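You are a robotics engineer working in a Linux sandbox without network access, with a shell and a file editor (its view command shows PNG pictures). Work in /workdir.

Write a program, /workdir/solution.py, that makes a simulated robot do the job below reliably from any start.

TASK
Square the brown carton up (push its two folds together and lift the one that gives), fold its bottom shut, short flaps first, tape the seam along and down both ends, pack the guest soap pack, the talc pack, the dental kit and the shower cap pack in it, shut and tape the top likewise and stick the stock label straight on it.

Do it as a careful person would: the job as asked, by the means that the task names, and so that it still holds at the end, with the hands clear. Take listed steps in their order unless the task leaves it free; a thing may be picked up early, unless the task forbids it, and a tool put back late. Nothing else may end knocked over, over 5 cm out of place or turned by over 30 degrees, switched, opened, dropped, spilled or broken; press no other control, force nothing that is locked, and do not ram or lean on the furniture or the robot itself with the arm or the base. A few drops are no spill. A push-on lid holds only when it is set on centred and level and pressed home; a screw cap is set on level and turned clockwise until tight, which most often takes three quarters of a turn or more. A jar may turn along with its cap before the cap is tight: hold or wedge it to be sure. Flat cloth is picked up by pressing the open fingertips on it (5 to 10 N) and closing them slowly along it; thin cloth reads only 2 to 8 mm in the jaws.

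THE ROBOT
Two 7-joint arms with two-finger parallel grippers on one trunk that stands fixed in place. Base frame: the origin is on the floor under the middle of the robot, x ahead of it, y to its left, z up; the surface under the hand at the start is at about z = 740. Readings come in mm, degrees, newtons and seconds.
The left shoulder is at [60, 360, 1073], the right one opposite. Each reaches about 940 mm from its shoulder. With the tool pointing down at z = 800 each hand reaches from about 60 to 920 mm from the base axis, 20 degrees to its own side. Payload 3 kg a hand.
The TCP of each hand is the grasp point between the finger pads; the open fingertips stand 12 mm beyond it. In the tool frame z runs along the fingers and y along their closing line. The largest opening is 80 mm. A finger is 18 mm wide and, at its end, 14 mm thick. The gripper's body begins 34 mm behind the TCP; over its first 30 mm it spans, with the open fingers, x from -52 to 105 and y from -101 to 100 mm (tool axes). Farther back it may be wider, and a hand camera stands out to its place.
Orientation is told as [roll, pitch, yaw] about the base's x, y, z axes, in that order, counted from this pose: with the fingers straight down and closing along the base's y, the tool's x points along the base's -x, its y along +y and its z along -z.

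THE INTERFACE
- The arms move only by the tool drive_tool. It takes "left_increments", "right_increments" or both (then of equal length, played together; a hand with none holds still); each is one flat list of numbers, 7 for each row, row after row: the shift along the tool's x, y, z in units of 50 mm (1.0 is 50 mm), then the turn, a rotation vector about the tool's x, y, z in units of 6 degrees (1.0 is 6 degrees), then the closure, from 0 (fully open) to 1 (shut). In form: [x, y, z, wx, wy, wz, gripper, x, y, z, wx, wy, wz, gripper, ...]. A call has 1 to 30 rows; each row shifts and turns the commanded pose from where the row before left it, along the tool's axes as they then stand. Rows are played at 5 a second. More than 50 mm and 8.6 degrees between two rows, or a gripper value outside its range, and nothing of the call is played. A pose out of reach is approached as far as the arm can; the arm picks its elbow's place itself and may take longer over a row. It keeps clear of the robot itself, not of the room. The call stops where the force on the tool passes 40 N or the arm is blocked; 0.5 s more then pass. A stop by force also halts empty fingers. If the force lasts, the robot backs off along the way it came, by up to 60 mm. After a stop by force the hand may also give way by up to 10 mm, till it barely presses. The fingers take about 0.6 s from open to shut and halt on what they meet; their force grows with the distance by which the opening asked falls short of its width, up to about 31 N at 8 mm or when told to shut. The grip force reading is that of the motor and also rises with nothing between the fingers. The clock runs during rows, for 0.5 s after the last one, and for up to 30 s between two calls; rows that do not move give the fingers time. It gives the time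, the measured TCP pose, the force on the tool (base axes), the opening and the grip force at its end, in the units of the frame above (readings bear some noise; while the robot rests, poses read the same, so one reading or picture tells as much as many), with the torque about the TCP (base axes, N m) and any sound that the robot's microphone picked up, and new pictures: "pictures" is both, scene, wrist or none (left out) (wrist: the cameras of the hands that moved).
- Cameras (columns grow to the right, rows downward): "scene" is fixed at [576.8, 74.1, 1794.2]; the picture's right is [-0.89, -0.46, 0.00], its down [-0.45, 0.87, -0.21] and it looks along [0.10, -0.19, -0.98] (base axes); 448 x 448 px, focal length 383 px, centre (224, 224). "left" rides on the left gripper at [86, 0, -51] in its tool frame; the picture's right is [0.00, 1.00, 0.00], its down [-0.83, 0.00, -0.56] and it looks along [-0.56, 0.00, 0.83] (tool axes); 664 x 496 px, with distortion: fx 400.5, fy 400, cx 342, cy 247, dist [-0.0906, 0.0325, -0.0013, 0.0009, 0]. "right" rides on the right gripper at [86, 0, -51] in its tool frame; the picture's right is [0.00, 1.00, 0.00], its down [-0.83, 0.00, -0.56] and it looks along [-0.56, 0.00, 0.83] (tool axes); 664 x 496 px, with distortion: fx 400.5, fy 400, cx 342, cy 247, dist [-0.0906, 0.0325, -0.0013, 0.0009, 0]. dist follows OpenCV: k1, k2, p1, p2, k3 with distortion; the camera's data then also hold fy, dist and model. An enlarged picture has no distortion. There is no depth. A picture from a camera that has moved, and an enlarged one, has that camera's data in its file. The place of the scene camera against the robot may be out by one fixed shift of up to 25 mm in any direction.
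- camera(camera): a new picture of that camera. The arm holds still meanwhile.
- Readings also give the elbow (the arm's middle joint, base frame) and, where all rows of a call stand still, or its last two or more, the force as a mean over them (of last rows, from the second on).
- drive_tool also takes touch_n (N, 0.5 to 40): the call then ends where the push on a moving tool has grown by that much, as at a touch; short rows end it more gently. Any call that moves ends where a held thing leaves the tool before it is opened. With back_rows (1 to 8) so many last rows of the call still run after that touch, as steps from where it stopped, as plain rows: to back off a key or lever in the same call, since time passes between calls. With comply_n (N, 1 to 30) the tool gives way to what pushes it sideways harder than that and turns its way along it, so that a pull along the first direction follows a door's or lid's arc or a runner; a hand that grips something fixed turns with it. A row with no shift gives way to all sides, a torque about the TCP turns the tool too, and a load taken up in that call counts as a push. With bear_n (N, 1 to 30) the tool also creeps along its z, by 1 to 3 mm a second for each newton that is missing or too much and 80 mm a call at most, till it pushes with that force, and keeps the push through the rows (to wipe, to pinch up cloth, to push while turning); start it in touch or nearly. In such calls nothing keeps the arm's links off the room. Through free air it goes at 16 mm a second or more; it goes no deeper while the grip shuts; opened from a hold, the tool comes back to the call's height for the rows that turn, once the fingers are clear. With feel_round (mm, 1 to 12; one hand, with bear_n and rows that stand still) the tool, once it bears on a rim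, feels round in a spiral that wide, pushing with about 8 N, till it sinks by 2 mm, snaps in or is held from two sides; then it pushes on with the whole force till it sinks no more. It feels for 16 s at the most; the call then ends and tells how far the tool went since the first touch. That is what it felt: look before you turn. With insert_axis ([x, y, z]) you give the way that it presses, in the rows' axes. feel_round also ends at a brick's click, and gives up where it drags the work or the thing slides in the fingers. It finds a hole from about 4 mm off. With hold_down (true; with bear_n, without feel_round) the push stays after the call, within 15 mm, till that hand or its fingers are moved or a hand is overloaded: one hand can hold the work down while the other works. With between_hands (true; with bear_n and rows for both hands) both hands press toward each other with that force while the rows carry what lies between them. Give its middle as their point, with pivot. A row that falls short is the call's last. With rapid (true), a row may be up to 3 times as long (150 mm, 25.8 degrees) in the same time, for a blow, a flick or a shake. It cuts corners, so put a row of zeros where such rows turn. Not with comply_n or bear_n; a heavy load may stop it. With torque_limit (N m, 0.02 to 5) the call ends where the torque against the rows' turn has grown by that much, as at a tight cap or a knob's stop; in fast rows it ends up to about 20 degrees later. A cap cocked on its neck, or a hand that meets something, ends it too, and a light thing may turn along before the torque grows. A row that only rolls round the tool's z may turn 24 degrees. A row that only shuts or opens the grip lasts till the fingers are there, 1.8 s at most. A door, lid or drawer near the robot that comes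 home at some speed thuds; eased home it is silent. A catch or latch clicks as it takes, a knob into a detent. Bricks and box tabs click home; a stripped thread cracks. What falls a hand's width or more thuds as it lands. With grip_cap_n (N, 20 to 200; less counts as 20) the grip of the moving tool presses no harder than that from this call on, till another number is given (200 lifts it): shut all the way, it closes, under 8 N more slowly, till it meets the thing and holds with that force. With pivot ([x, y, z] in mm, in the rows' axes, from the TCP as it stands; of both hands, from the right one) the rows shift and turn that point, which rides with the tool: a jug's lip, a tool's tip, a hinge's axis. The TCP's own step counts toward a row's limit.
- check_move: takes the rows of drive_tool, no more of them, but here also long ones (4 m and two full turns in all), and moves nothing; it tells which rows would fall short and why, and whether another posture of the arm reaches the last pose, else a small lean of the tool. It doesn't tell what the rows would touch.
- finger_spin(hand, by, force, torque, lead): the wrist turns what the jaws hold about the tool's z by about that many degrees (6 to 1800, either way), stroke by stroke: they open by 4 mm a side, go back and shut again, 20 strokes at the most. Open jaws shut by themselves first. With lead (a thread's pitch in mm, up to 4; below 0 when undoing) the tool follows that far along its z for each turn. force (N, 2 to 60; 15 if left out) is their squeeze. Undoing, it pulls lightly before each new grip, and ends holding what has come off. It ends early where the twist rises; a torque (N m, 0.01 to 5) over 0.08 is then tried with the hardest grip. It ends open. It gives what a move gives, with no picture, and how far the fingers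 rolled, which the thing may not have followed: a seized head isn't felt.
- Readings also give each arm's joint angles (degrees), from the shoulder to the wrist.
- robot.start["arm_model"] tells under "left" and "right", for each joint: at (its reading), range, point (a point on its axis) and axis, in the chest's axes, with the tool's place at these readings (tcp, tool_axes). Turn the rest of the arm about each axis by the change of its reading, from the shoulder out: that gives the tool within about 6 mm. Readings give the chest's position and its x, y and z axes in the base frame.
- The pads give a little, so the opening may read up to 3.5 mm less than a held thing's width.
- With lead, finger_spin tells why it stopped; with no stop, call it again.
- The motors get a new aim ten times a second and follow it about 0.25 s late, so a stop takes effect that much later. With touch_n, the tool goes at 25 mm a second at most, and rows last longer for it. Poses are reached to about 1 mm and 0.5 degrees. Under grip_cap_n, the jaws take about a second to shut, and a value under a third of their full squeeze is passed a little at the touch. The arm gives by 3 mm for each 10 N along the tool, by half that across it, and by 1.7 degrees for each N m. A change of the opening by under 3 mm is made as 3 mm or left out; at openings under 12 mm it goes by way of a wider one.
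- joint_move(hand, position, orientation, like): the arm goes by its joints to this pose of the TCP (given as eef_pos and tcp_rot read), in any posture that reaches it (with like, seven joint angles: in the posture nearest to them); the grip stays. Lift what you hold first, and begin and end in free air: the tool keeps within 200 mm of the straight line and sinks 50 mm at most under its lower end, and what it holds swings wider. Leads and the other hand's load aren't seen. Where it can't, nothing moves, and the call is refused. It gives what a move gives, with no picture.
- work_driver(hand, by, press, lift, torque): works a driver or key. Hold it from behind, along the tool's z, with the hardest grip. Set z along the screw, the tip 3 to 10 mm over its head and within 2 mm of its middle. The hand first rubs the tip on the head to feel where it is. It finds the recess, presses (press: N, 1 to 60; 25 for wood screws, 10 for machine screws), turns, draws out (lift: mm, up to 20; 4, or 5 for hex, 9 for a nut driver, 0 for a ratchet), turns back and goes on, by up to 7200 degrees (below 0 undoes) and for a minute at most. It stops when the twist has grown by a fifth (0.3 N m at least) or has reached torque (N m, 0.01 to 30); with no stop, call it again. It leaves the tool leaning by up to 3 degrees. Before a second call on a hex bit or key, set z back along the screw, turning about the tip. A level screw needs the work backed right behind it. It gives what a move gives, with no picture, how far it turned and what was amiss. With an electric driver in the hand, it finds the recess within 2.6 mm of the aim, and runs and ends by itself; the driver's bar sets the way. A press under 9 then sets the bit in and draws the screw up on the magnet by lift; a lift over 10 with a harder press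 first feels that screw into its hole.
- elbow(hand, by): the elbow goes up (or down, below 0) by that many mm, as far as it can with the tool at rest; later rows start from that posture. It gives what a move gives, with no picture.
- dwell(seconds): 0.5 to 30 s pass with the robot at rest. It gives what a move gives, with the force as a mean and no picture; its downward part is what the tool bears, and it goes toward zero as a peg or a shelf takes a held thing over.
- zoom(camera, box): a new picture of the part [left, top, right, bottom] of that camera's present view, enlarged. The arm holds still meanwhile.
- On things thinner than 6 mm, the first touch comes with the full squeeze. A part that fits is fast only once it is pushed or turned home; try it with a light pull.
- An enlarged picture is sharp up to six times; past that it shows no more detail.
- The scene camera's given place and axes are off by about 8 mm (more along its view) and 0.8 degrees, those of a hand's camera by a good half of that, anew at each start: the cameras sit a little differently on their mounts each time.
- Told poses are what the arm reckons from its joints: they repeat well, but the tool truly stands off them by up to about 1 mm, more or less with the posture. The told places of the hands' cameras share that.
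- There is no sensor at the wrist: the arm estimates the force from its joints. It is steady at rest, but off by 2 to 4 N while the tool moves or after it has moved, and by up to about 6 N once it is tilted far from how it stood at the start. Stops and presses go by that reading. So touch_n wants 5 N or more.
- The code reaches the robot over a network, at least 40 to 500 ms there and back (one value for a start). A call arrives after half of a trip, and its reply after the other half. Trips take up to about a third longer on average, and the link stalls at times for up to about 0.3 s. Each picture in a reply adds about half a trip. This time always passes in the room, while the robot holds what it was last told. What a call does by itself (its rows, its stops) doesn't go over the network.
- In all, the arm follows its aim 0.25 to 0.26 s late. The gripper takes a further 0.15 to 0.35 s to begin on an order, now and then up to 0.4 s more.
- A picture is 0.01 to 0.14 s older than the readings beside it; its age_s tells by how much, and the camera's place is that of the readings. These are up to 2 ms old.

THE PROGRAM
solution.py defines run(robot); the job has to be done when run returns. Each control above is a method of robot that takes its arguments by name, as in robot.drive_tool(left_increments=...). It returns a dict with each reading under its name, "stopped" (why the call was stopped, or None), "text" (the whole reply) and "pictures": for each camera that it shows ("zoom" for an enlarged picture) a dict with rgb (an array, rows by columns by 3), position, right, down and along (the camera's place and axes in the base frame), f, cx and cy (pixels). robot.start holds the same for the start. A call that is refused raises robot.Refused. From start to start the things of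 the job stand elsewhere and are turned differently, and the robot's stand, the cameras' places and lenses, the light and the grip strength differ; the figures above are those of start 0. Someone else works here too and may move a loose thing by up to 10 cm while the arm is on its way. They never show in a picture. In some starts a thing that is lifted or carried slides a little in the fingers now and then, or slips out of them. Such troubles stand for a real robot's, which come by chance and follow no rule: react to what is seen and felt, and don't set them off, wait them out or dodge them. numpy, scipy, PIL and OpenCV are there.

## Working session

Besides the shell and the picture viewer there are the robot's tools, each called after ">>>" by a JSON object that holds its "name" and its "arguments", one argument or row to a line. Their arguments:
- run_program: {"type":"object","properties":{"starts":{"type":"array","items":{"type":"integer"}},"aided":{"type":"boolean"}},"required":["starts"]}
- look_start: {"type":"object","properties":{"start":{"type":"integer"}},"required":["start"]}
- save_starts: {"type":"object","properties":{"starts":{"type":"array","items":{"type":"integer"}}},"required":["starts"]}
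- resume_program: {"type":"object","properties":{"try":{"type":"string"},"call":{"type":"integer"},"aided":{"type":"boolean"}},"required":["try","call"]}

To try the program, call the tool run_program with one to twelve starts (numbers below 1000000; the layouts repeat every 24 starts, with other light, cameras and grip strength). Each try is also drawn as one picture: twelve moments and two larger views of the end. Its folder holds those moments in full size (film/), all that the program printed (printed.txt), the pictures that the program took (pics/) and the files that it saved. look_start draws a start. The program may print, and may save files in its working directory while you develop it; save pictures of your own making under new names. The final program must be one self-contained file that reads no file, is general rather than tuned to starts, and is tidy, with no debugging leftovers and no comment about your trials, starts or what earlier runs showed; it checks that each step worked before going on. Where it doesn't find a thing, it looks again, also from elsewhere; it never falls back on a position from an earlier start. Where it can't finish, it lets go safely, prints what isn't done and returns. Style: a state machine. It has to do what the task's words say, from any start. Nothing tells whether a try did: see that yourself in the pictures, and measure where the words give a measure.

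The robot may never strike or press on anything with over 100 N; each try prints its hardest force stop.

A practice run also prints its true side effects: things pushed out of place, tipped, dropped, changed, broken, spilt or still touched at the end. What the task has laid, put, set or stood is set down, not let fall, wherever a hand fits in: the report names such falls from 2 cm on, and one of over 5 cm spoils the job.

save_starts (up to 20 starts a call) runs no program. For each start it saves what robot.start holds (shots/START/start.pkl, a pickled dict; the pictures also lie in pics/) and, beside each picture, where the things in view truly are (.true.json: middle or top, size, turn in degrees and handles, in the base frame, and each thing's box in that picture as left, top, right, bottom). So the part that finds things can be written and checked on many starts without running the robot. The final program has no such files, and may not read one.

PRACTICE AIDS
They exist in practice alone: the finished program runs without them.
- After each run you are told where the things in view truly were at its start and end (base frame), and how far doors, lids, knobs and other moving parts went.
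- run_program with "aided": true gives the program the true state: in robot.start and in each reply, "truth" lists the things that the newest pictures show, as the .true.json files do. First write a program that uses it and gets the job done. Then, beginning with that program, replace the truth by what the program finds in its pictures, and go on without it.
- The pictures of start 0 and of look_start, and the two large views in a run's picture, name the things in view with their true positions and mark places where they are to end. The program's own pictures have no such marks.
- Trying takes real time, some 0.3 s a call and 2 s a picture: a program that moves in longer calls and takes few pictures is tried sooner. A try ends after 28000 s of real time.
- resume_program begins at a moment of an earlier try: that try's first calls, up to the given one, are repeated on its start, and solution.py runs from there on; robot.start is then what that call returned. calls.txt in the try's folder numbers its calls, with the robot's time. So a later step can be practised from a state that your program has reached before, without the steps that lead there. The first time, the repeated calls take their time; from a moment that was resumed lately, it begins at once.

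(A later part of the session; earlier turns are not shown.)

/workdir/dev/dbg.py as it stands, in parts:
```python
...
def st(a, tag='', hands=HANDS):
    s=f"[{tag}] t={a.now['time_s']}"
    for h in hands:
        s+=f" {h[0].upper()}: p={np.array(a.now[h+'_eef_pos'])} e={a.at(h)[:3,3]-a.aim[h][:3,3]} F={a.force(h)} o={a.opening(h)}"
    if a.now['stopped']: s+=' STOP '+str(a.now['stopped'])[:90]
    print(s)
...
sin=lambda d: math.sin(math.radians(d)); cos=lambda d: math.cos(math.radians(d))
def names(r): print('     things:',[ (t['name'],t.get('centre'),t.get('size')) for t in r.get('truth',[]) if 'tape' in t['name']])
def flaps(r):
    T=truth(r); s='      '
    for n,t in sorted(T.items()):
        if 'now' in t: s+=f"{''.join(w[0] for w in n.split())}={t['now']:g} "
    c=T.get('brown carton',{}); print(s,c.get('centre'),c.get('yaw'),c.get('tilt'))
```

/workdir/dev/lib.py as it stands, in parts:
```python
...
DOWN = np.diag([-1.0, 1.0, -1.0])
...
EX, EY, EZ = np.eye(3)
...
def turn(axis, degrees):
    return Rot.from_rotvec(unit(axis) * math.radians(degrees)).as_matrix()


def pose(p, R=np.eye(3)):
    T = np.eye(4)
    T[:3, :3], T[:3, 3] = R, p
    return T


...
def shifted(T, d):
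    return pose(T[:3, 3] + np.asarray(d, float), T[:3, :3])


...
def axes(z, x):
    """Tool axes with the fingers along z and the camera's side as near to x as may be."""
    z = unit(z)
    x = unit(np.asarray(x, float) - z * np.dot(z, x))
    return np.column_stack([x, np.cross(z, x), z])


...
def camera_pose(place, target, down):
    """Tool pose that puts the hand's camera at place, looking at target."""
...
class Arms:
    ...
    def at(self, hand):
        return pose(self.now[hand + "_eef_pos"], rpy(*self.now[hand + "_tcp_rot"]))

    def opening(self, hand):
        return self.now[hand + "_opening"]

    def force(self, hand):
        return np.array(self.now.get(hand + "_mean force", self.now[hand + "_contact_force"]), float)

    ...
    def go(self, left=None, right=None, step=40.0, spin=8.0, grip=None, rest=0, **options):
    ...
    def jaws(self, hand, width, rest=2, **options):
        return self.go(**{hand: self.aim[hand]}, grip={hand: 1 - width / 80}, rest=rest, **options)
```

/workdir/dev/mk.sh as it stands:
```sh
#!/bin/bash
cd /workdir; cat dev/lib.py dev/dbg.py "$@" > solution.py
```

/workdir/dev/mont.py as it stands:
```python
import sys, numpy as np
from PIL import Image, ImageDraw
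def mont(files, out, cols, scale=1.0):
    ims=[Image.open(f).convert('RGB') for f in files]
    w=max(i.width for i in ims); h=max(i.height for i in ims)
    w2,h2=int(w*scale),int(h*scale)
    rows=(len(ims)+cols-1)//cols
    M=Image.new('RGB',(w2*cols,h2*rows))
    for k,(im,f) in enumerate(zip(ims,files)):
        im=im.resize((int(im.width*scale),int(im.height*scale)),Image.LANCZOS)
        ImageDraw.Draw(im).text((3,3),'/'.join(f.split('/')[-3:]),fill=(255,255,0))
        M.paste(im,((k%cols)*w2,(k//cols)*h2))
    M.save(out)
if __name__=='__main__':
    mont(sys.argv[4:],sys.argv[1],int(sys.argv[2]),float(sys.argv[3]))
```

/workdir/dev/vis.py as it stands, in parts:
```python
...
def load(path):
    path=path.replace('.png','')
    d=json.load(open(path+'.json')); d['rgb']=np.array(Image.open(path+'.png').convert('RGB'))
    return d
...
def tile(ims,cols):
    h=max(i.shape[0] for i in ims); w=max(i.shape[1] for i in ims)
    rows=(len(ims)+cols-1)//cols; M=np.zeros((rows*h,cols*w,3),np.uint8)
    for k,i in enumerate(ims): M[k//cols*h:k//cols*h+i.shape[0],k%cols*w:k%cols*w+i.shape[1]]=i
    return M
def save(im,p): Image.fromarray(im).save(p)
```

>>> {"name": "resume_program", "arguments": {
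  "try": "021_start6",
  "call": 69,
  "aided": true
}}

```text
start 6: the program ran to its end; ended at 208 s after 15 calls; force stops 0; side effects: gc carton back bottom is still touched; gc carton front bottom is still touched; picture: runs/023_start6/film.png
truly, at the start (base frame, mm): brown carton middle [594.0, -94.0, 742.0], turned -78.0 degrees; guest soap pack middle [638.0, 109.0, 756.0], turned 29.0 degrees; brown carton inside top [551.0, -104.0, 818.0], turned -78.0 degrees; talc pack middle [518.0, 127.0, 757.0], turned -121.0 degrees; dental kit middle [556.0, 240.0, 754.0], turned -16.0 degrees; shower cap pack middle [693.0, 293.0, 754.0], turned 89.0 degrees; stock label middle [818.0, 93.0, 815.0], turned -61.0 degrees; brown carton back bottom flap middle [538.0, -259.0, 751.0], turned to 0.0 degrees (shut 90.0, open 0.0); brown carton back wall middle [625.0, -241.0, 751.0], turned to 178.0 degrees (shut 90.0, open 0.0); brown carton front bottom flap middle [508.0, -113.0, 742.0], turned to 0.0 degrees (shut 90.0, open 0.0); brown carton left bottom flap middle [504.0, -78.0, 748.0], turned to 0.0 degrees (shut 90.0, open 0.0); brown carton left wall middle [587.0, -60.0, 748.0], turned to 2.0 degrees (shut 90.0, open 0.0); brown carton back top flap middle [712.0, -223.0, 751.0], turned to 0.0 degrees (shut 90.0, open 0.0); brown carton front top flap middle [681.0, -76.0, 742.0], turned to 0.0 degrees (shut 90.0, open 0.0); brown carton left top flap middle [670.0, -43.0, 748.0], turned to 0.0 degrees (shut 90.0, open 0.0); blue tape gun middle [701.0, -497.0, 769.0], turned 4.0 degrees
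truly, at the end (base frame, mm): brown carton middle [601.0, -93.0, 866.0], turned -180.0 degrees; guest soap pack middle [641.0, 117.0, 756.0], turned 21.0 degrees; brown carton inside top [601.0, -170.0, 911.0], turned -180.0 degrees; talc pack middle [512.0, 132.0, 757.0], turned -113.0 degrees; dental kit middle [556.0, 240.0, 754.0], turned -16.0 degrees; shower cap pack middle [693.0, 293.0, 754.0], turned 89.0 degrees; stock label middle [818.0, 93.0, 815.0], turned -61.0 degrees; brown carton right bottom flap middle [525.0, -171.0, 907.0], turned to 99.8 degrees (shut 90.0, open 0.0); brown carton right wall middle [487.0, -171.0, 866.0], turned to 88.4 degrees (shut 90.0, open 0.0); brown carton back bottom flap middle [597.0, -209.0, 917.0], turned to 90.2 degrees (shut 90.0, open 0.0); brown carton front bottom flap middle [601.0, -132.0, 917.0], turned to 90.4 degrees (shut 90.0, open 0.0); brown carton back wall middle [597.0, -247.0, 866.0], turned to 91.6 degrees (shut 90.0, open 0.0); brown carton right top flap middle [487.0, -170.0, 781.0], turned to -0.0 degrees (shut 90.0, open 0.0); brown carton left bottom flap middle [673.0, -169.0, 906.0], turned to 100.4 degrees (shut 90.0, open 0.0); brown carton back top flap middle [597.0, -246.0, 778.0], turned to 1.0 degrees (shut 90.0, open 0.0); brown carton front top flap middle [601.0, -94.0, 778.0], turned to 0.5 degrees (shut 90.0, open 0.0)
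truly, parts that move: brown carton back bottom flap turns from 90 (shut) to 0 (open) degrees: 0 at the start, -0.1 to 90.2 on the way, 90.2 at the end; brown carton back wall turns from 90 (shut) to 0 (open) degrees: 178 at the start, 90.2 to 178 on the way, 91.6 at the end; brown carton front bottom flap turns from 90 (shut) to 0 (open) degrees: 0 at the start, 0 to 90.4 on the way, 90.4 at the end; brown carton left bottom flap turns from 90 (shut) to 0 (open) degrees: 0 at the start, 0 to 100.6 on the way, 100.4 at the end; brown carton left wall turns from 90 (shut) to 0 (open) degrees: 2 at the start, 2 to 89.8 on the way, 88.5 at the end; brown carton back top flap turns from 90 (shut) to 0 (open) degrees: 0 at the start, 0 to 1 on the way, 1 at the end; brown carton front top flap turns from 90 (shut) to 0 (open) degrees: 0 at the start, 0 to 0.8 on the way, 0.5 at the end; brown carton left top flap turns from 90 (shut) to 0 (open) degrees: 0 at the start, 0 to 0 on the way, 0 at the end
[in] t=149.7 L: p=[599.2 -67.5 981.6] e=[-0.8 -0.1 -0.5] F=[ 0.1 -1.1  0.4] o=64.0 R: p=[ 600.4 -272.4  982.3] e=[0.4 0.2 0.2] F=[-2.2 -1.2  1.1] o=64.2
[45] t=152.4 L: p=[ 600.4 -117.2  968.6] e=[0.4 2.4 1.6] F=[0.2 5.4 3.1] o=64.0 R: p=[ 600.6 -222.8  969.4] e=[ 0.6 -2.4  2.4] F=[-2.1 -6.8  3.2] o=64.2
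      bbf=40.8 btf=0.5 bw=90.9 fbf=40.3 ftf=0.5 lbf=100.4 lw=89.1 rbf=99.9 rw=89.1  [601.0, -94.0, 866.0] 180.0 90
[88] t=155.0 L: p=[ 600.3 -135.4  938.7] e=[0.3 1.5 3.1] F=[1.7 1.9 6.5] o=64.0 R: p=[ 600.7 -204.3  939. ] e=[ 0.7 -1.2  3.4] F=[-2.2 -3.7  6.2] o=64.2
      bbf=84 btf=0.4 bw=90.9 fbf=83.7 ftf=0.6 lbf=100.4 lw=89.1 rbf=99.9 rw=89.1  [601.0, -94.0, 866.0] 180.0 90
[back] t=157.6 L: p=[599.2 -87.8 971.3] e=[-0.8 -0.5 -0.4] F=[-0.6 -2.6 -0.6] o=64.0 R: p=[ 600.5 -252.6  971.9] e=[0.5 0.1 0.2] F=[-2.3 -0.1  1. ] o=64.2
      bbf=42.8 btf=0.5 bw=90.9 fbf=42.6 ftf=0.6 lbf=100.4 lw=89.1 rbf=99.9 rw=89.1  [600.0, -94.0, 866.0] 180.0 90
      bbf=84.1 btf=0.5 bw=91.3 fbf=85.1 ftf=0.7 lbf=100.4 lw=88.7 rbf=99.8 rw=88.7  [601.0, -93.0, 866.0] 180.0 90
[back] t=193.9 L: p=[598.9 -88.  971.8] e=[-1.1 -0.7  0.1] F=[ 0.3 -3.   0.4] o=64.0 R: p=[ 600.1 -251.6  972.3] e=[0.1 1.1 0.6] F=[-0.4  0.1  0.5] o=64.2
      bbf=49.3 btf=0.6 bw=91.5 fbf=49.9 ftf=0.8 lbf=100.4 lw=88.5 rbf=99.8 rw=88.5  [601.0, -93.0, 866.0] -180.0 90
[960] t=201.3 L: p=[ 510.8 -169.8  969.3] e=[-1.1  0.2  0.8] F=[-0.4 -0.3  4.1] o=60.0
      bbf=52.8 btf=0.6 bw=91.5 fbf=53.2 ftf=0.8 lbf=100.4 rbf=99.8 rtf=-0 rw=88.5  [601.0, -93.0, 866.0] -180.0 90
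[940] t=203.1 L: p=[ 510.8 -170.7  951.5] e=[-1.1 -0.7  3. ] F=[-1.  -0.2  8. ] o=48.0
      bbf=70.6 btf=0.8 bw=91.5 fbf=71.5 ftf=0.7 lbf=100.4 rbf=99.8 rtf=-0 rw=88.5  [601.0, -93.0, 866.0] -180.0 90
[930] t=204.7 L: p=[ 510.6 -170.6  942.2] e=[-1.3 -0.6  3.7] F=[-1.1  0.1 10. ] o=39.5
      bbf=81.1 btf=0.8 bw=91.6 fbf=81.4 ftf=0.6 lbf=100.4 rbf=99.8 rtf=-0 rw=88.4  [601.0, -93.0, 866.0] -180.0 90
[924] t=206.1 L: p=[ 510.8 -170.6  936.3] e=[-1.1 -0.6  3.8] F=[-1.4 -0.3 11.3] o=39.2
      bbf=86.7 btf=1 bw=91.6 fbf=86.9 ftf=0.4 lbf=100.4 rbf=99.8 rtf=-0 rw=88.4  [601.0, -93.0, 866.0] -180.0 90
[920] t=207.5 L: p=[ 510.8 -170.4  932.9] e=[-1.1 -0.4  4.4] F=[-1.2 -1.3 12. ] o=39.0
      bbf=90.2 btf=1 bw=91.6 fbf=90.4 ftf=0.5 lbf=100.4 rbf=99.8 rtf=-0 rw=88.4  [601.0, -93.0, 866.0] -180.0 90
```

```bash
cd /workdir; cat > dev/e16.py <<'E'
ROLLER=np.array([141,-50,0.])
H=pose([-32,-12.5,2],DOWN)
def gun(x,z,psi,y=-170):
    R=np.c_[[cos(psi),0,-sin(psi)],[sin(psi),0,cos(psi)],[0,-1,0]]
    return pose(np.array([x,y,z])-R@ROLLER,R)@H
def tq(a,tag):
    n=a.now; print(f"{tag:>14} F={a.force('right')} Ty={n['right_torque'][1]:.2f} e={a.at('right')[:3,3]-a.aim['right'][:3,3]} o={a.opening('right')} LF={a.force('left')}", n['stopped'] or '')
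def run(robot):
    a=Arms(robot)
    a.aim['left'][2,3]-=4.4
    a.go(left=shifted(a.aim['left'],[0,0,-3]),step=3)
    G=pose([701,-497,769],turn(EZ,4))
    a.go(right=shifted(G@H,[0,0,200]),grip={'right':.3})
    a.go(right=G@H,step=25,rest=2)
    a.jaws('right',0); st(a,'grasp')
    a.go(right=shifted(G@H,[0,0,280]),step=25)
    a.go(right=[gun(790,1000,90,-330),gun(770,960,90),gun(740,868,90)],step=30,rest=3); tq(a,'near')
    for x in (728,725,722,719):
        a.go(right=gun(x,868,90),step=4,rest=3); tq(a,f'x {x}')
    for z in (880,895,910,918):
        a.go(right=gun(719,z,90),step=5,rest=3); tq(a,f'z {z}')
    a.go(right=gun(719,923,90),step=5,rest=3); tq(a,'edge')
    for t in (30,60,90):
        a.go(right=gun(711+8*cos(t),921+9*sin(t),90-t/9),step=3,rest=3); tq(a,f'round {t}')
    for x in (700,680,660,640):
        a.go(right=gun(x,927,80),step=6,rest=3); tq(a,f'top {x}')
    r=robot.camera(camera='scene'); flaps(r); names(r)
    robot.camera(camera='left'); robot.camera(camera='right')
E
dev/mk.sh dev/e16.py; tail -2 runs/023_start6/calls.txt
```

```text
83 206.1 s drive_tool
84 207.5 s drive_tool
```

>>> {"name": "resume_program", "arguments": {
  "try": "023_start6",
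  "call": 84,
  "aided": true
}}

```text
start 6: the program ran to its end; ended at 257 s after 25 calls; force stops 0; side effects: gc carton back bottom is still touched; gc carton front bottom is still touched; gc gun is still touched; picture: runs/024_start6/film.png
truly, at the start (base frame, mm): brown carton middle [594.0, -94.0, 742.0], turned -78.0 degrees; guest soap pack middle [638.0, 109.0, 756.0], turned 29.0 degrees; brown carton inside top [551.0, -104.0, 818.0], turned -78.0 degrees; talc pack middle [518.0, 127.0, 757.0], turned -121.0 degrees; dental kit middle [556.0, 240.0, 754.0], turned -16.0 degrees; shower cap pack middle [693.0, 293.0, 754.0], turned 89.0 degrees; stock label middle [818.0, 93.0, 815.0], turned -61.0 degrees; brown carton back bottom flap middle [538.0, -259.0, 751.0], turned to 0.0 degrees (shut 90.0, open 0.0); brown carton back wall middle [625.0, -241.0, 751.0], turned to 178.0 degrees (shut 90.0, open 0.0); brown carton front bottom flap middle [508.0, -113.0, 742.0], turned to 0.0 degrees (shut 90.0, open 0.0); brown carton left bottom flap middle [504.0, -78.0, 748.0], turned to 0.0 degrees (shut 90.0, open 0.0); brown carton left wall middle [587.0, -60.0, 748.0], turned to 2.0 degrees (shut 90.0, open 0.0); brown carton back top flap middle [712.0, -223.0, 751.0], turned to 0.0 degrees (shut 90.0, open 0.0); brown carton front top flap middle [681.0, -76.0, 742.0], turned to 0.0 degrees (shut 90.0, open 0.0); brown carton left top flap middle [670.0, -43.0, 748.0], turned to 0.0 degrees (shut 90.0, open 0.0); blue tape gun middle [701.0, -497.0, 769.0], turned 4.0 degrees
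truly, at the end (base frame, mm): brown carton middle [601.0, -94.0, 866.0], turned -180.0 degrees; guest soap pack middle [641.0, 117.0, 756.0], turned 21.0 degrees; brown carton inside top [601.0, -170.0, 911.0], turned -180.0 degrees; talc pack middle [512.0, 132.0, 757.0], turned -113.0 degrees; dental kit middle [556.0, 240.0, 754.0], turned -16.0 degrees; shower cap pack middle [693.0, 293.0, 754.0], turned 89.0 degrees; stock label middle [818.0, 93.0, 815.0], turned -61.0 degrees; brown carton right bottom flap middle [525.0, -172.0, 907.0], turned to 99.8 degrees (shut 90.0, open 0.0); blue tape gun middle [676.0, -168.0, 1080.0], turned -1.0 degrees; brown carton right wall middle [487.0, -171.0, 866.0], turned to 88.4 degrees (shut 90.0, open 0.0); brown carton back bottom flap middle [597.0, -209.0, 917.0], turned to 90.7 degrees (shut 90.0, open 0.0); brown carton front bottom flap middle [601.0, -132.0, 917.0], turned to 90.7 degrees (shut 90.0, open 0.0); brown carton back wall middle [597.0, -247.0, 866.0], turned to 91.6 degrees (shut 90.0, open 0.0); brown carton right top flap middle [487.0, -171.0, 781.0], turned to -0.0 degrees (shut 90.0, open 0.0); brown carton left bottom flap middle [673.0, -169.0, 906.0], turned to 100.8 degrees (shut 90.0, open 0.0); brown carton front top flap middle [601.0, -94.0, 778.0], turned to 0.3 degrees (shut 90.0, open 0.0)
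truly, parts that move: brown carton back bottom flap turns from 90 (shut) to 0 (open) degrees: 0 at the start, 0 to 90.7 on the way, 90.7 at the end; brown carton back wall turns from 90 (shut) to 0 (open) degrees: 178 at the start, 90.2 to 178 on the way, 91.6 at the end; brown carton front bottom flap turns from 90 (shut) to 0 (open) degrees: 0 at the start, 0 to 90.7 on the way, 90.7 at the end; brown carton left bottom flap turns from 90 (shut) to 0 (open) degrees: 0 at the start, 0 to 100.8 on the way, 100.8 at the end; brown carton left wall turns from 90 (shut) to 0 (open) degrees: 2 at the start, 2 to 89.8 on the way, 88.4 at the end; brown carton back top flap turns from 90 (shut) to 0 (open) degrees: 0 at the start, 0 to 1 on the way, 1 at the end; brown carton front top flap turns from 90 (shut) to 0 (open) degrees: 0 at the start, 0 to 0.8 on the way, 0.3 at the end; brown carton left top flap turns from 90 (shut) to 0 (open) degrees: 0 at the start, 0 to 0 on the way, 0 at the end
[grasp] t=216.4 L: p=[ 510.9 -170.7  932.6] e=[ 0.  -0.2  7. ] F=[-1.  -1.1 15. ] o=39.0 R: p=[ 668.9 -511.7  771.1] e=[-1.   0.   0.1] F=[-1.1 -0.2  2.5] o=22.0
          near F=[-1.6  0.1 -4.6] Ty=0.14 e=[ 1.   0.3 -1.1] o=22.0 LF=[-1.4 -0.7 15.3] 
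         x 728 F=[-1.5 -0.1 -4.9] Ty=0.11 e=[ 1.4  0.5 -1.1] o=22.0 LF=[-1.2 -0.9 15.2] 
         x 725 F=[-1.4 -0.5 -5.6] Ty=0.17 e=[ 1.4  0.3 -1.4] o=22.0 LF=[-1.3 -0.9 15.2] 
         x 722 F=[-1.3  0.1 -5.2] Ty=0.16 e=[ 1.5  0.  -1.1] o=22.0 LF=[-1.3 -0.9 15.2] 
         x 719 F=[-0.3 -0.1 -5.7] Ty=-0.11 e=[ 1.4  0.9 -1.7] o=22.0 LF=[-1.3 -0.8 15.2] 
         z 880 F=[-0.6 -0.9 -5.5] Ty=-0.10 e=[ 1.7  0.7 -1.3] o=22.0 LF=[-1.3 -0.8 15.2] 
         z 895 F=[-0.7 -1.2 -5.2] Ty=0.12 e=[ 1.9  0.8 -1.8] o=22.0 LF=[-1.4 -0.8 15.2] 
         z 910 F=[-1.6 -0.3 -6. ] Ty=0.01 e=[ 2.   1.  -1.7] o=22.0 LF=[-1.4 -0.8 15.2] 
         z 918 F=[-0.5  0.4 -5. ] Ty=0.04 e=[ 1.8  0.8 -1.6] o=22.0 LF=[-1.4 -0.8 15.3] 
          edge F=[-1.9  0.3 -5.2] Ty=0.18 e=[ 1.7  0.8 -1.4] o=22.0 LF=[-1.3 -0.9 15.2] 
      round 30 F=[-1.1  0.5 -5.1] Ty=0.17 e=[ 1.8  0.8 -1.1] o=22.0 LF=[-1.3 -0.9 15.2] 
      round 60 F=[-1.2  0.5 -5.4] Ty=0.23 e=[ 2.1  0.1 -1. ] o=22.0 LF=[-1.3 -0.8 15.2] 
      round 90 F=[-2.1  0.9 -5.3] Ty=0.23 e=[ 2.   0.1 -1.5] o=22.0 LF=[-1.4 -0.7 15.3] 
     TEXT heard: rip
       top 700 F=[ 3.7 -0.6 -0.4] Ty=-0.66 e=[2.7 0.2 1.9] o=22.0 LF=[-1.4 -0.6 15.3] 
       top 680 F=[ 5.1 -0.1  1.5] Ty=-0.77 e=[3.3 0.3 2.1] o=24.0 LF=[-1.4 -0.8 15.2] 
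     TEXT heard: rip
       top 660 F=[ 0.6 -0.7  7. ] Ty=-0.29 e=[1.8 1.7 4.7] o=24.0 LF=[-0.9 -1.  14.9] 
     TEXT heard: rip
       top 640 F=[0.2 0.2 7.8] Ty=-0.33 e=[1.6 1.9 4.4] o=24.0 LF=[-0.9 -0.9 14.9] 
      bbf=90.7 fbf=90.7 ftf=0.3 lbf=100.8 ltf=0 lw=88.4 rbf=99.8  [601.0, -94.0, 866.0] -180.0 90
     things: [('blue tape gun', [676.0, -168.0, 1080.0], [307.0, 125.0, 58.0])]
```

```bash
cd /workdir; ls runs/024_start6/pics | tail -6; cd dev; python3 - <<'E'
from vis import *
import glob
fs=sorted(glob.glob('/workdir/runs/024_start6/pics/*.png'))[-3:]
ims=[]
for f in fs:
    c=load(f); im=c['rgb']
    if 'scene' in f: im=cv2.resize(im[180:400,180:448],None,fx=2.2,fy=2.2,interpolation=cv2.INTER_CUBIC)
    ims.append(im)
save(tile(ims,3),'m1.png')
E
```

```text
145_scene.json
145_scene.png
146_left.json
146_left.png
147_right.json
147_right.png
```

View /workdir/dev/m1.png

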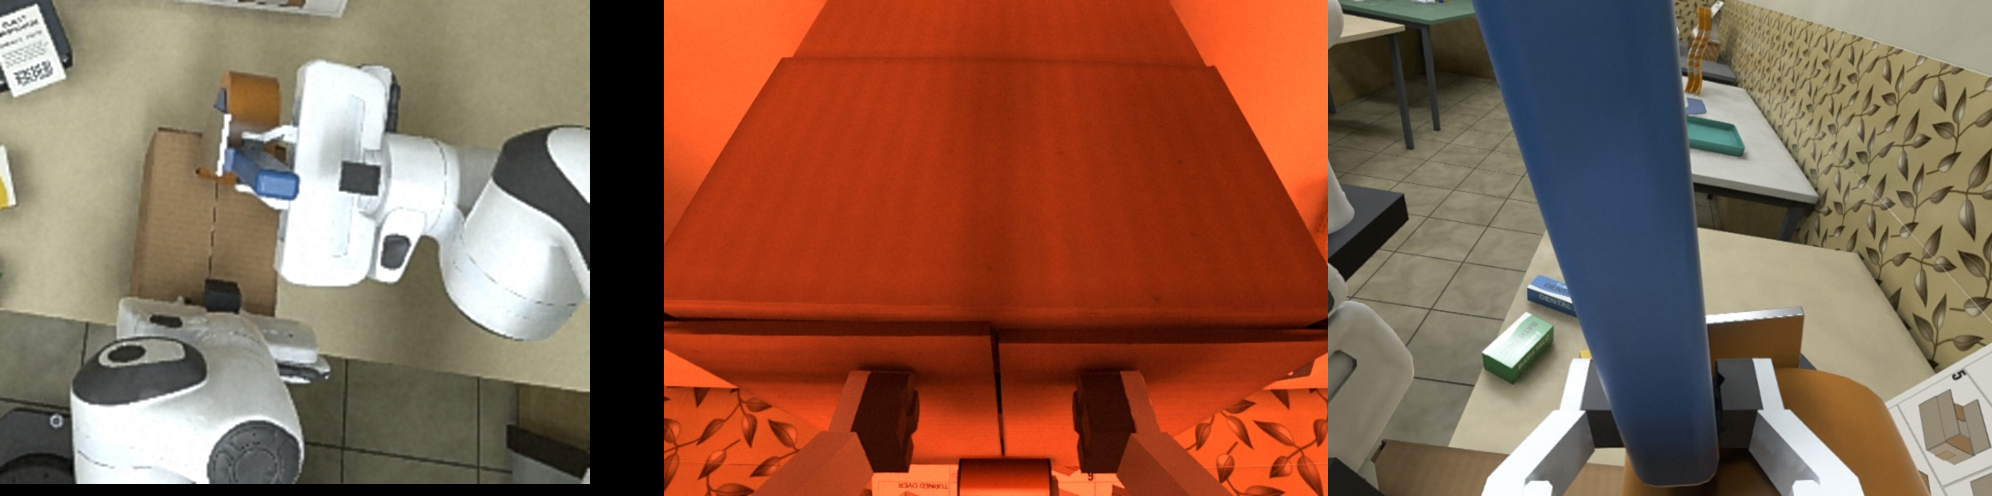

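```bash
cd /workdir; cat > dev/e17.py <<'E'
ROLLER=np.array([141,-50,0.])
H=pose([-32,-17.5,2],DOWN)
def gun(x,z,psi,y=-170):
    R=np.c_[[cos(psi),0,-sin(psi)],[sin(psi),0,cos(psi)],[0,-1,0]]
    return pose(np.array([x,y,z])-R@ROLLER,R)@H
def tq(a,tag):
    n=a.now; print(f"{tag:>10} F={a.force('right')} Ty={n['right_torque'][1]:.2f} e={a.at('right')[:3,3]-a.aim['right'][:3,3]} o={a.opening('right')} LF={a.force('left')}", n['stopped'] or '')
def run(robot):
    a=Arms(robot)
    a.aim['left'][2,3]-=4.4
    a.go(left=shifted(a.aim['left'],[0,0,-3]),step=3)
    G=pose([701,-497,769],turn(EZ,4))
    a.go(right=shifted(G@H,[0,0,200]),grip={'right':.3})
    a.go(right=G@H,step=25,rest=2)
    a.jaws('right',0); st(a,'grasp')
    a.go(right=shifted(G@H,[0,0,280]),step=25)
    a.go(right=[gun(790,1000,90,-330),gun(770,960,90),gun(740,868,90)],step=30,rest=3); tq(a,'near')
    for x in (725,722,720):
        a.go(right=gun(x,868,90),step=4,rest=3); tq(a,f'x {x}')
    for z in (880,895,910,920):
        a.go(right=gun(720,z,90),step=5,rest=3); tq(a,f'z {z}')
    for t in (30,60,90):
        a.go(right=gun(711+10*cos(t),921+11*sin(t),90-t/9),step=3,rest=3); tq(a,f'round {t}')
    for x in (700,670,630):
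        a.go(right=gun(x,929,80),step=6,rest=3); tq(a,f'top {x}')
    R=axes([0,-sin(45),-cos(45)],EY)
    side=lambda z: pose(np.array([620,-170+55,z])-R@[0,0,4],R)
    a.go(left=[shifted(a.aim['left'],[-10,0,40]),shifted(a.aim['left'],[-10,150,80]),shifted(side(960),[0,40,20]),side(945)],grip={'left':0},pictures='scene'); flaps(a.now); tq(a,'left off')
    a.go(left=side(926),step=5,rest=2,pictures='scene'); flaps(a.now); tq(a,'left on')
    for x,z,p in ((580,930,70),(530,930,55),(490,930,42)):
        a.go(right=gun(x,z,p),step=6,rest=3); tq(a,f'top {x}')
    for t in (30,60,90):
        a.go(right=gun(487-10*sin(t),921+10*cos(t),38),step=3,rest=3); tq(a,f'round {t}')
    for z in (905,885,865):
        a.go(right=gun(477,z,36),step=5,rest=3); tq(a,f'z {z}')
    r=robot.camera(camera='scene'); flaps(r); names(r)
E
dev/mk.sh dev/e17.py; cd dev; python3 mont.py m2.png 3 0.5 ../shots/6/pics/*left.png ../shots/6/pics/*right.png ../runs/013_start6/pics/010_left.png
```

```text
(no output)
```

>>> {"name": "resume_program", "arguments": {
  "try": "023_start6",
  "call": 84,
  "aided": true
}}

```text
start 6: the program ran to its end; ended at 285 s after 31 calls; force stops 0; side effects: gc carton front bottom is still touched; gc gun is still touched; picture: runs/025_start6/film.png
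truly, at the start (base frame, mm): brown carton middle [594.0, -94.0, 742.0], turned -78.0 degrees; guest soap pack middle [638.0, 109.0, 756.0], turned 29.0 degrees; brown carton inside top [551.0, -104.0, 818.0], turned -78.0 degrees; talc pack middle [518.0, 127.0, 757.0], turned -121.0 degrees; dental kit middle [556.0, 240.0, 754.0], turned -16.0 degrees; shower cap pack middle [693.0, 293.0, 754.0], turned 89.0 degrees; stock label middle [818.0, 93.0, 815.0], turned -61.0 degrees; brown carton back bottom flap middle [538.0, -259.0, 751.0], turned to 0.0 degrees (shut 90.0, open 0.0); brown carton back wall middle [625.0, -241.0, 751.0], turned to 178.0 degrees (shut 90.0, open 0.0); brown carton front bottom flap middle [508.0, -113.0, 742.0], turned to 0.0 degrees (shut 90.0, open 0.0); brown carton left bottom flap middle [504.0, -78.0, 748.0], turned to 0.0 degrees (shut 90.0, open 0.0); brown carton left wall middle [587.0, -60.0, 748.0], turned to 2.0 degrees (shut 90.0, open 0.0); brown carton back top flap middle [712.0, -223.0, 751.0], turned to 0.0 degrees (shut 90.0, open 0.0); brown carton front top flap middle [681.0, -76.0, 742.0], turned to 0.0 degrees (shut 90.0, open 0.0); brown carton left top flap middle [670.0, -43.0, 748.0], turned to 0.0 degrees (shut 90.0, open 0.0); blue tape gun middle [701.0, -497.0, 769.0], turned 4.0 degrees
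truly, at the end (base frame, mm): brown carton middle [609.0, -93.0, 866.0], turned -178.0 degrees; guest soap pack middle [641.0, 117.0, 756.0], turned 21.0 degrees; brown carton inside top [612.0, -169.0, 911.0], turned -178.0 degrees; talc pack middle [512.0, 132.0, 757.0], turned -113.0 degrees; dental kit middle [556.0, 240.0, 754.0], turned -16.0 degrees; shower cap pack middle [693.0, 293.0, 754.0], turned 89.0 degrees; stock label middle [818.0, 93.0, 815.0], turned -61.0 degrees; brown carton front bottom flap middle [610.0, -131.0, 917.0], turned to 90.7 degrees (shut 90.0, open 0.0); blue tape gun middle [393.0, -168.0, 986.0], turned -1.0 degrees; brown carton left bottom flap middle [684.0, -166.0, 906.0], turned to 100.5 degrees (shut 90.0, open 0.0); brown carton back bottom flap middle [609.0, -208.0, 917.0], turned to 90.6 degrees (shut 90.0, open 0.0); brown carton right bottom flap middle [536.0, -173.0, 907.0], turned to 99.7 degrees (shut 90.0, open 0.0); brown carton left wall middle [722.0, -165.0, 866.0], turned to 88.4 degrees (shut 90.0, open 0.0); brown carton back wall middle [611.0, -246.0, 866.0], turned to 91.6 degrees (shut 90.0, open 0.0); brown carton right wall middle [498.0, -174.0, 866.0], turned to 88.4 degrees (shut 90.0, open 0.0); brown carton front top flap middle [609.0, -93.0, 778.0], turned to 0.1 degrees (shut 90.0, open 0.0)
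truly, parts that move: brown carton back bottom flap turns from 90 (shut) to 0 (open) degrees: 0 at the start, 0 to 90.7 on the way, 90.6 at the end; brown carton back wall turns from 90 (shut) to 0 (open) degrees: 178 at the start, 91.6 to 178 on the way, 91.6 at the end; brown carton front bottom flap turns from 90 (shut) to 0 (open) degrees: 0 at the start, 0 to 90.7 on the way, 90.7 at the end; brown carton left bottom flap turns from 90 (shut) to 0 (open) degrees: 0 at the start, 0 to 100.5 on the way, 100.5 at the end; brown carton left wall turns from 90 (shut) to 0 (open) degrees: 2 at the start, 2 to 88.4 on the way, 88.4 at the end; brown carton back top flap turns from 90 (shut) to 0 (open) degrees: 0 at the start, 0 to 1.3 on the way, 1.2 at the end; brown carton front top flap turns from 90 (shut) to 0 (open) degrees: 0 at the start, 0 to 0.5 on the way, 0.1 at the end; brown carton left top flap turns from 90 (shut) to 0 (open) degrees: 0 at the start, 0 to 0 on the way, 0 at the end
.0 LF=[-1.8 -0.7 15.2] 
     x 722 F=[ 1.4 -0.3 -5.2] Ty=-0.25 e=[ 1.5  0.4 -0.6] o=22.0 LF=[-1.9 -0.7 15.3] 
     x 720 F=[ 2.   0.1 -5.5] Ty=-0.46 e=[ 1.9 -0.2 -0.6] o=22.0 LF=[-2.1 -0.6 15.3] 
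     z 880 F=[ 1.5 -0.2 -6.7] Ty=-0.38 e=[ 1.7 -0.2 -0.6] o=22.0 LF=[-2.3 -0.5 15.3] 
     z 895 F=[ 0.7  0.7 -5.7] Ty=-0.32 e=[ 1.7  0.  -0.9] o=22.0 LF=[-2.5 -0.5 15.3] 
     z 910 F=[ 1.   0.3 -6.9] Ty=-0.25 e=[ 1.4  0.  -1. ] o=22.0 LF=[-2.8 -0.4 15.4] 
     z 920 F=[ 1.1 -0.3 -5.5] Ty=-0.40 e=[ 1.7  0.2 -0.5] o=22.0 LF=[-2.3 -0.7 15.2] 
  round 30 F=[-0.  -0.3 -4.3] Ty=0.20 e=[ 1.1  0.5 -1.6] o=22.0 LF=[-2.  -0.8 15.1] 
  round 60 F=[-1.8 -0.2 -5.6] Ty=0.18 e=[ 1.3  0.7 -0.9] o=22.0 LF=[-2.  -0.8 15.2] 
  round 90 F=[ 0.3  0.6 -2.5] Ty=-0.13 e=[ 1.2  0.4 -0.3] o=22.0 LF=[-1.9 -0.8 15.1] 
     TEXT heard: rip
   top 700 F=[0.7 1.4 6.1] Ty=-0.10 e=[0.9 1.1 3.7] o=22.0 LF=[-1.3 -1.3 14.7] 
     TEXT heard: rip
   top 670 F=[ 0.9 -0.2  7.2] Ty=-0.07 e=[0.9 0.5 3.6] o=22.0 LF=[-1.4 -1.2 14.8] 
     TEXT heard: rip
   top 630 F=[1.3 0.6 7.5] Ty=0.11 e=[1.2 1.2 3.5] o=22.0 LF=[-1.5 -1.1 14.8] 
      bbf=90.7 bw=91.6 fbf=90.7 lbf=100.5 ltf=0 lw=88.4 rbf=99.8 rw=88.4  [601.0, -93.0, 866.0] -180.0 90
  left off F=[-1.1  0.1  8.4] Ty=0.16 e=[1.2 1.  3.5] o=22.0 LF=[ 0.1 -0.4  1.7] 
      bbf=90.7 bw=91.6 fbf=90.7 lbf=100.5 ltf=0 lw=88.4 rbf=99.8 rw=88.4  [601.0, -93.0, 866.0] -180.0 90
   left on F=[-1.1 -0.1  8.1] Ty=0.14 e=[1.1 1.3 3.5] o=22.0 LF=[-1.2 -1.2 11.5] 
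     TEXT heard: rip, rip, rip
   top 580 F=[ 0.5 -0.   3.6] Ty=-0.17 e=[0.5 1.1 2.4] o=22.0 LF=[-1.6 -1.1 11.9] 
     TEXT heard: rip, rip
   top 530 F=[-0.6  0.1  2.1] Ty=-0.32 e=[0.3 1.5 1.5] o=22.0 LF=[-1.5 -1.1 11.9] 
     TEXT heard: rip, rip
   top 490 F=[ 0.1  0.3 -0.8] Ty=-0.31 e=[0.7 1.5 0.6] o=22.0 LF=[-1.6 -1.1 12. ] 
  round 30 F=[-4.2  0.2  0.4] Ty=0.14 e=[0.5 2.3 0.5] o=22.0 LF=[-1.3 -1.3 11.8] 
  round 60 F=[-2.2  0.2 -1.5] Ty=0.25 e=[0.7 1.9 0.6] o=22.0 LF=[-1.5 -1.1 12. ] 
  round 90 F=[-7.6 -0.2  7.8] Ty=-0.26 e=[-0.3  2.4  3.3] o=22.0 LF=[-0.7 -1.6 11.4] 
     z 905 F=[-18.5  -1.2  17.2] Ty=-0.68 e=[-3.5  2.9  5.1] o=23.5 LF=[ 5.2 -0.2  9.9] 
     z 885 F=[-1.9  0.6 -4.1] Ty=0.25 e=[ 0.8  1.4 -0.3] o=22.5 LF=[ 3.1 -1.  11. ] 
     z 865 F=[-2.6 -0.8 -3.7] Ty=0.45 e=[0.6 2.  0.3] o=22.5 LF=[ 3.  -1.1 11. ] 
      bbf=90.6 bw=91.6 fbf=90.7 lbf=100.5 ltf=0 lw=88.4 rbf=99.7 rw=88.4  [609.0, -93.0, 866.0] -178.0 90
     things: [('blue tape gun', [393.0, -168.0, 986.0], [307.0, 125.0, 58.0])]
```

View /workdir/dev/m2.png

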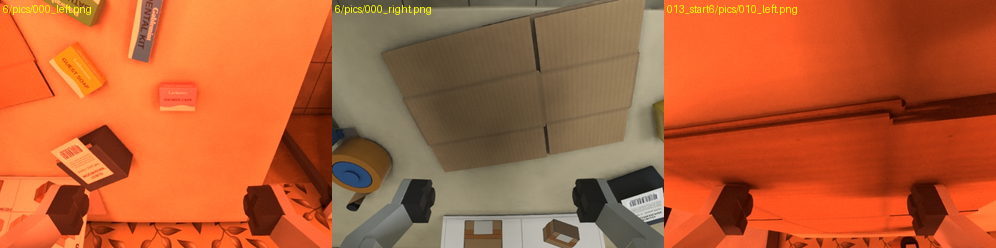

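```bash
cd /workdir; cat > dev/e18.py <<'E'
def run(robot):
    a=Arms(robot)
    a.go(left=shifted(a.aim['left'],[0,100,100]))
    a.go(left=camera_pose([520,90,1060],[520,-170,900],[0,0,-1]),pictures='wrist')
    a.go(left=camera_pose([450,60,900],[485,-170,890],[0,0,-1]),pictures='wrist')
    a.go(left=camera_pose([600,90,1000],[600,-170,900],[0,0,-1]))
    a.go(left=camera_pose([800,50,1010],[700,-170,900],[0,0,-1]),pictures='both')
E
dev/mk.sh dev/e18.py; tail -2 runs/025_start6/calls.txt; head -4 runs/025_start6/printed.txt
```

```text
114 284.4 s drive_tool
115 284.6 s camera
[grasp] t=216.2 L: p=[ 510.8 -170.8  932.6] e=[-0.1 -0.3  7. ] F=[-1.4 -1.1 15.2] o=39.0 R: p=[ 669.1 -516.1  771.3] e=[-1.2  0.6  0.3] F=[-1.4  0.2  2.8] o=22.0
      near F=[-1.2 -0.4 -4.8] Ty=0.25 e=[ 1.   0.7 -0.9] o=22.0 LF=[-1.8 -0.6 15.3] 
     x 725 F=[-1.  -0.4 -4.8] Ty=0.09 e=[ 0.8  0.7 -1.3] o=22.0 LF=[-1.8 -0.7 15.2] 
     x 722 F=[ 1.4 -0.3 -5.2] Ty=-0.25 e=[ 1.5  0.4 -0.6] o=22.0 LF=[-1.9 -0.7 15.3] 
```

>>> {"name": "resume_program", "arguments": {
  "try": "025_start6",
  "call": 115,
  "aided": true
}}

```text
start 6: the program ran to its end; ended at 298 s after 5 calls; force stops 0; side effects: gc gun is still touched; picture: runs/026_start6/film.png
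truly, at the start (base frame, mm): brown carton middle [594.0, -94.0, 742.0], turned -78.0 degrees; guest soap pack middle [638.0, 109.0, 756.0], turned 29.0 degrees; brown carton inside top [551.0, -104.0, 818.0], turned -78.0 degrees; talc pack middle [518.0, 127.0, 757.0], turned -121.0 degrees; dental kit middle [556.0, 240.0, 754.0], turned -16.0 degrees; shower cap pack middle [693.0, 293.0, 754.0], turned 89.0 degrees; stock label middle [818.0, 93.0, 815.0], turned -61.0 degrees; brown carton back bottom flap middle [538.0, -259.0, 751.0], turned to 0.0 degrees (shut 90.0, open 0.0); brown carton back wall middle [625.0, -241.0, 751.0], turned to 178.0 degrees (shut 90.0, open 0.0); brown carton front bottom flap middle [508.0, -113.0, 742.0], turned to 0.0 degrees (shut 90.0, open 0.0); brown carton left bottom flap middle [504.0, -78.0, 748.0], turned to 0.0 degrees (shut 90.0, open 0.0); brown carton left wall middle [587.0, -60.0, 748.0], turned to 2.0 degrees (shut 90.0, open 0.0); brown carton back top flap middle [712.0, -223.0, 751.0], turned to 0.0 degrees (shut 90.0, open 0.0); brown carton front top flap middle [681.0, -76.0, 742.0], turned to 0.0 degrees (shut 90.0, open 0.0); brown carton left top flap middle [670.0, -43.0, 748.0], turned to 0.0 degrees (shut 90.0, open 0.0); blue tape gun middle [701.0, -497.0, 769.0], turned 4.0 degrees
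truly, at the end (base frame, mm): brown carton middle [606.0, -90.0, 866.0], turned -178.0 degrees; guest soap pack middle [641.0, 117.0, 756.0], turned 21.0 degrees; brown carton inside top [609.0, -167.0, 911.0], turned -178.0 degrees; talc pack middle [512.0, 132.0, 757.0], turned -113.0 degrees; dental kit middle [556.0, 240.0, 754.0], turned -16.0 degrees; shower cap pack middle [693.0, 293.0, 754.0], turned 89.0 degrees; blue tape gun middle [394.0, -169.0, 986.0], turned -1.0 degrees; brown carton left wall middle [719.0, -163.0, 866.0], turned to 88.4 degrees (shut 90.0, open 0.0); brown carton left bottom flap middle [682.0, -163.0, 906.0], turned to 100.5 degrees (shut 90.0, open 0.0); brown carton right wall middle [496.0, -172.0, 866.0], turned to 88.4 degrees (shut 90.0, open 0.0); brown carton front bottom flap middle [608.0, -128.0, 917.0], turned to 90.7 degrees (shut 90.0, open 0.0); brown carton right bottom flap middle [533.0, -171.0, 907.0], turned to 99.7 degrees (shut 90.0, open 0.0); label feeder middle [840.0, 106.0, 777.0], turned -61.0 degrees; brown carton left top flap middle [719.0, -163.0, 782.0], turned to 0.0 degrees (shut 90.0, open 0.0); brown carton front top flap middle [606.0, -91.0, 778.0], turned to 0.4 degrees (shut 90.0, open 0.0); brown carton back bottom flap middle [607.0, -206.0, 917.0], turned to 90.6 degrees (shut 90.0, open 0.0)
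truly, parts that move: brown carton back bottom flap turns from 90 (shut) to 0 (open) degrees: 0 at the start, 0 to 90.7 on the way, 90.6 at the end; brown carton back wall turns from 90 (shut) to 0 (open) degrees: 178 at the start, 91.6 to 178 on the way, 91.6 at the end; brown carton front bottom flap turns from 90 (shut) to 0 (open) degrees: 0 at the start, 0 to 90.7 on the way, 90.7 at the end; brown carton left bottom flap turns from 90 (shut) to 0 (open) degrees: 0 at the start, 0 to 100.5 on the way, 100.5 at the end; brown carton left wall turns from 90 (shut) to 0 (open) degrees: 2 at the start, 2 to 88.4 on the way, 88.4 at the end; brown carton back top flap turns from 90 (shut) to 0 (open) degrees: 0 at the start, 0 to 1.3 on the way, 1.1 at the end; brown carton front top flap turns from 90 (shut) to 0 (open) degrees: 0 at the start, 0 to 0.9 on the way, 0.4 at the end; brown carton left top flap turns from 90 (shut) to 0 (open) degrees: 0 at the start, 0 to 0 on the way, 0 at the end
     TEXT the left wrist leant on something, up to 71 N / hardest press of base, trunk or arm so far: 57 N
     TEXT hardest press of base, trunk or arm so far: 57 N
     TEXT left hand out of reach, approached as far as the arm can: row 5 (row 5: the arm is stretched; short by 22.0 mm and 3.0 degrees) / hardest press of base, trunk or arm so far: 57 N
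     SHORT left 22 3 [-1.7, 92.2, 53.1, 29.6, 42.1, 91.7, 70.6]
```

```bash
cd /workdir; ls runs/026_start6/pics | tail -8; cd dev; python3 - <<'E'
from vis import *
import glob
fs=sorted(glob.glob('/workdir/runs/026_start6/pics/*.png'))[-4:]
ims=[]
for f in fs:
    c=load(f); im=c['rgb']
    if 'scene' in f: im=cv2.resize(im[180:400,180:448],None,fx=2.2,fy=2.2,interpolation=cv2.INTER_CUBIC)
    else:
        g=im.astype(float); g=g/np.percentile(g.reshape(-1,3),97,axis=0)*230; im=g.clip(0,255).astype(np.uint8)
    ims.append(im)
save(tile(ims,2),'m1.png')
E
```

```text
159_left.json
159_left.png
160_left.json
160_left.png
162_left.json
162_left.png
162_scene.json
162_scene.png
```

View /workdir/dev/m1.png

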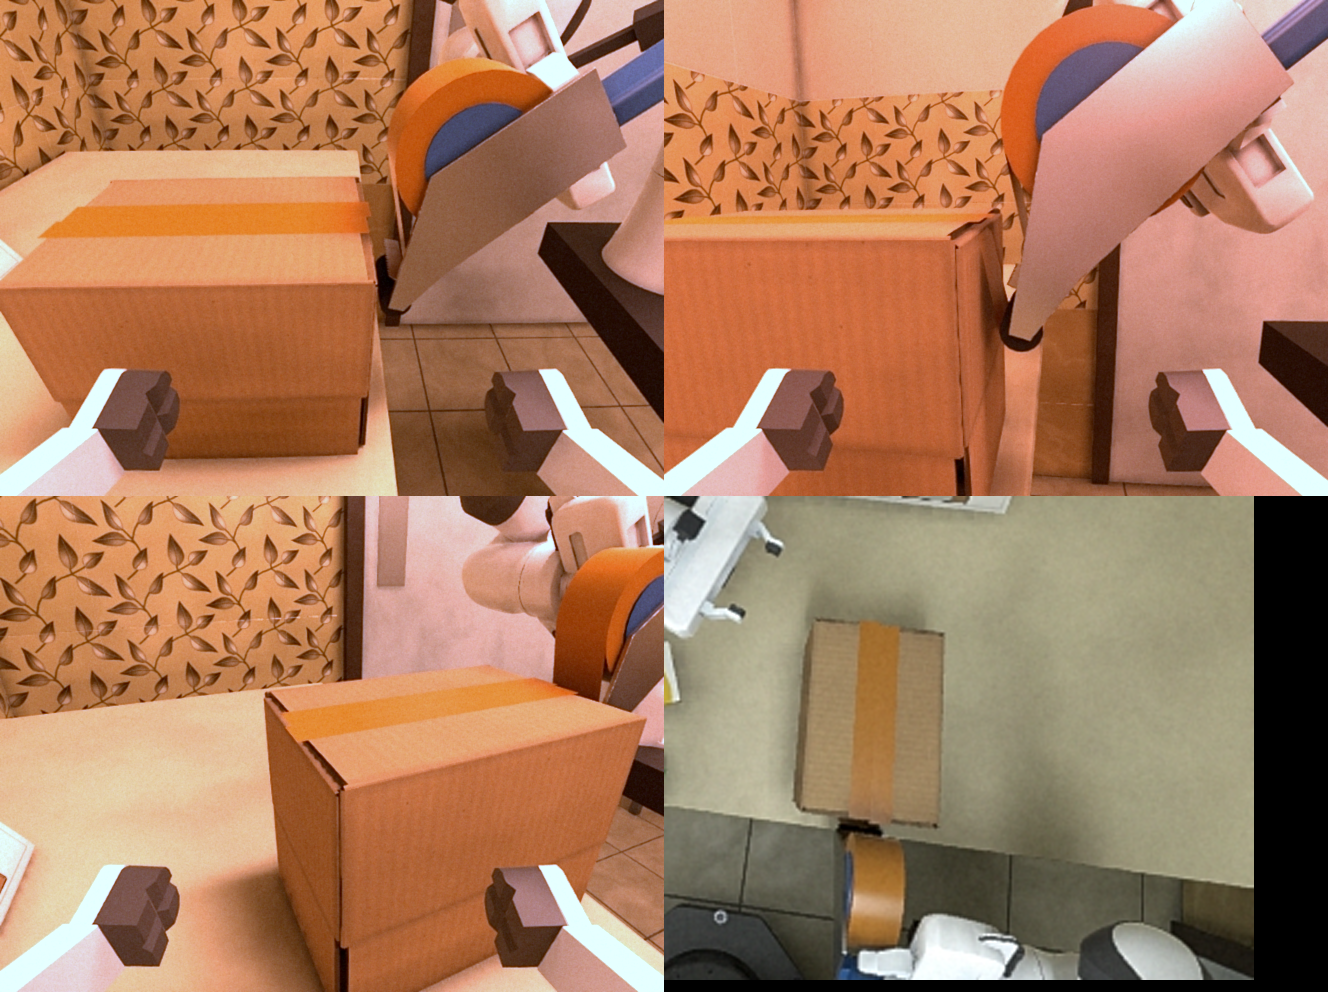

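```bash
cd /workdir; sed -n '1,7p' dev/e17.py > dev/gun.py; cat > dev/e19.py <<'E'
def run(robot):
    a=Arms(robot)
    a.grip['right']=1
    a.aim['right']=gun(740,868,90)
    for psi in (90,105,120,135):
        a.go(right=gun(740,868,psi),rest=2); tq(a,f'psi {psi}')
        for x in (724,722,720,718,716,714):
            a.go(right=[gun(x,868,psi)],step=4,rest=2)
            r=a.go(right=[gun(x,890,psi)],step=4,rest=3); tq(a,f'x {x}')
            if 'rip' in r['text']: return
            if a.opening('right')>22.6: break
            a.go(right=[gun(735,890,psi),gun(735,868,psi)],step=10)
E
dev/mk.sh dev/gun.py dev/e19.py; sed -n 88,93p runs/025_start6/calls.txt
```

```text
88 216.2 s drive_tool
89 219.3 s drive_tool
90 226.1 s drive_tool
91 228.2 s drive_tool
92 229.7 s drive_tool
93 231.2 s drive_tool
```

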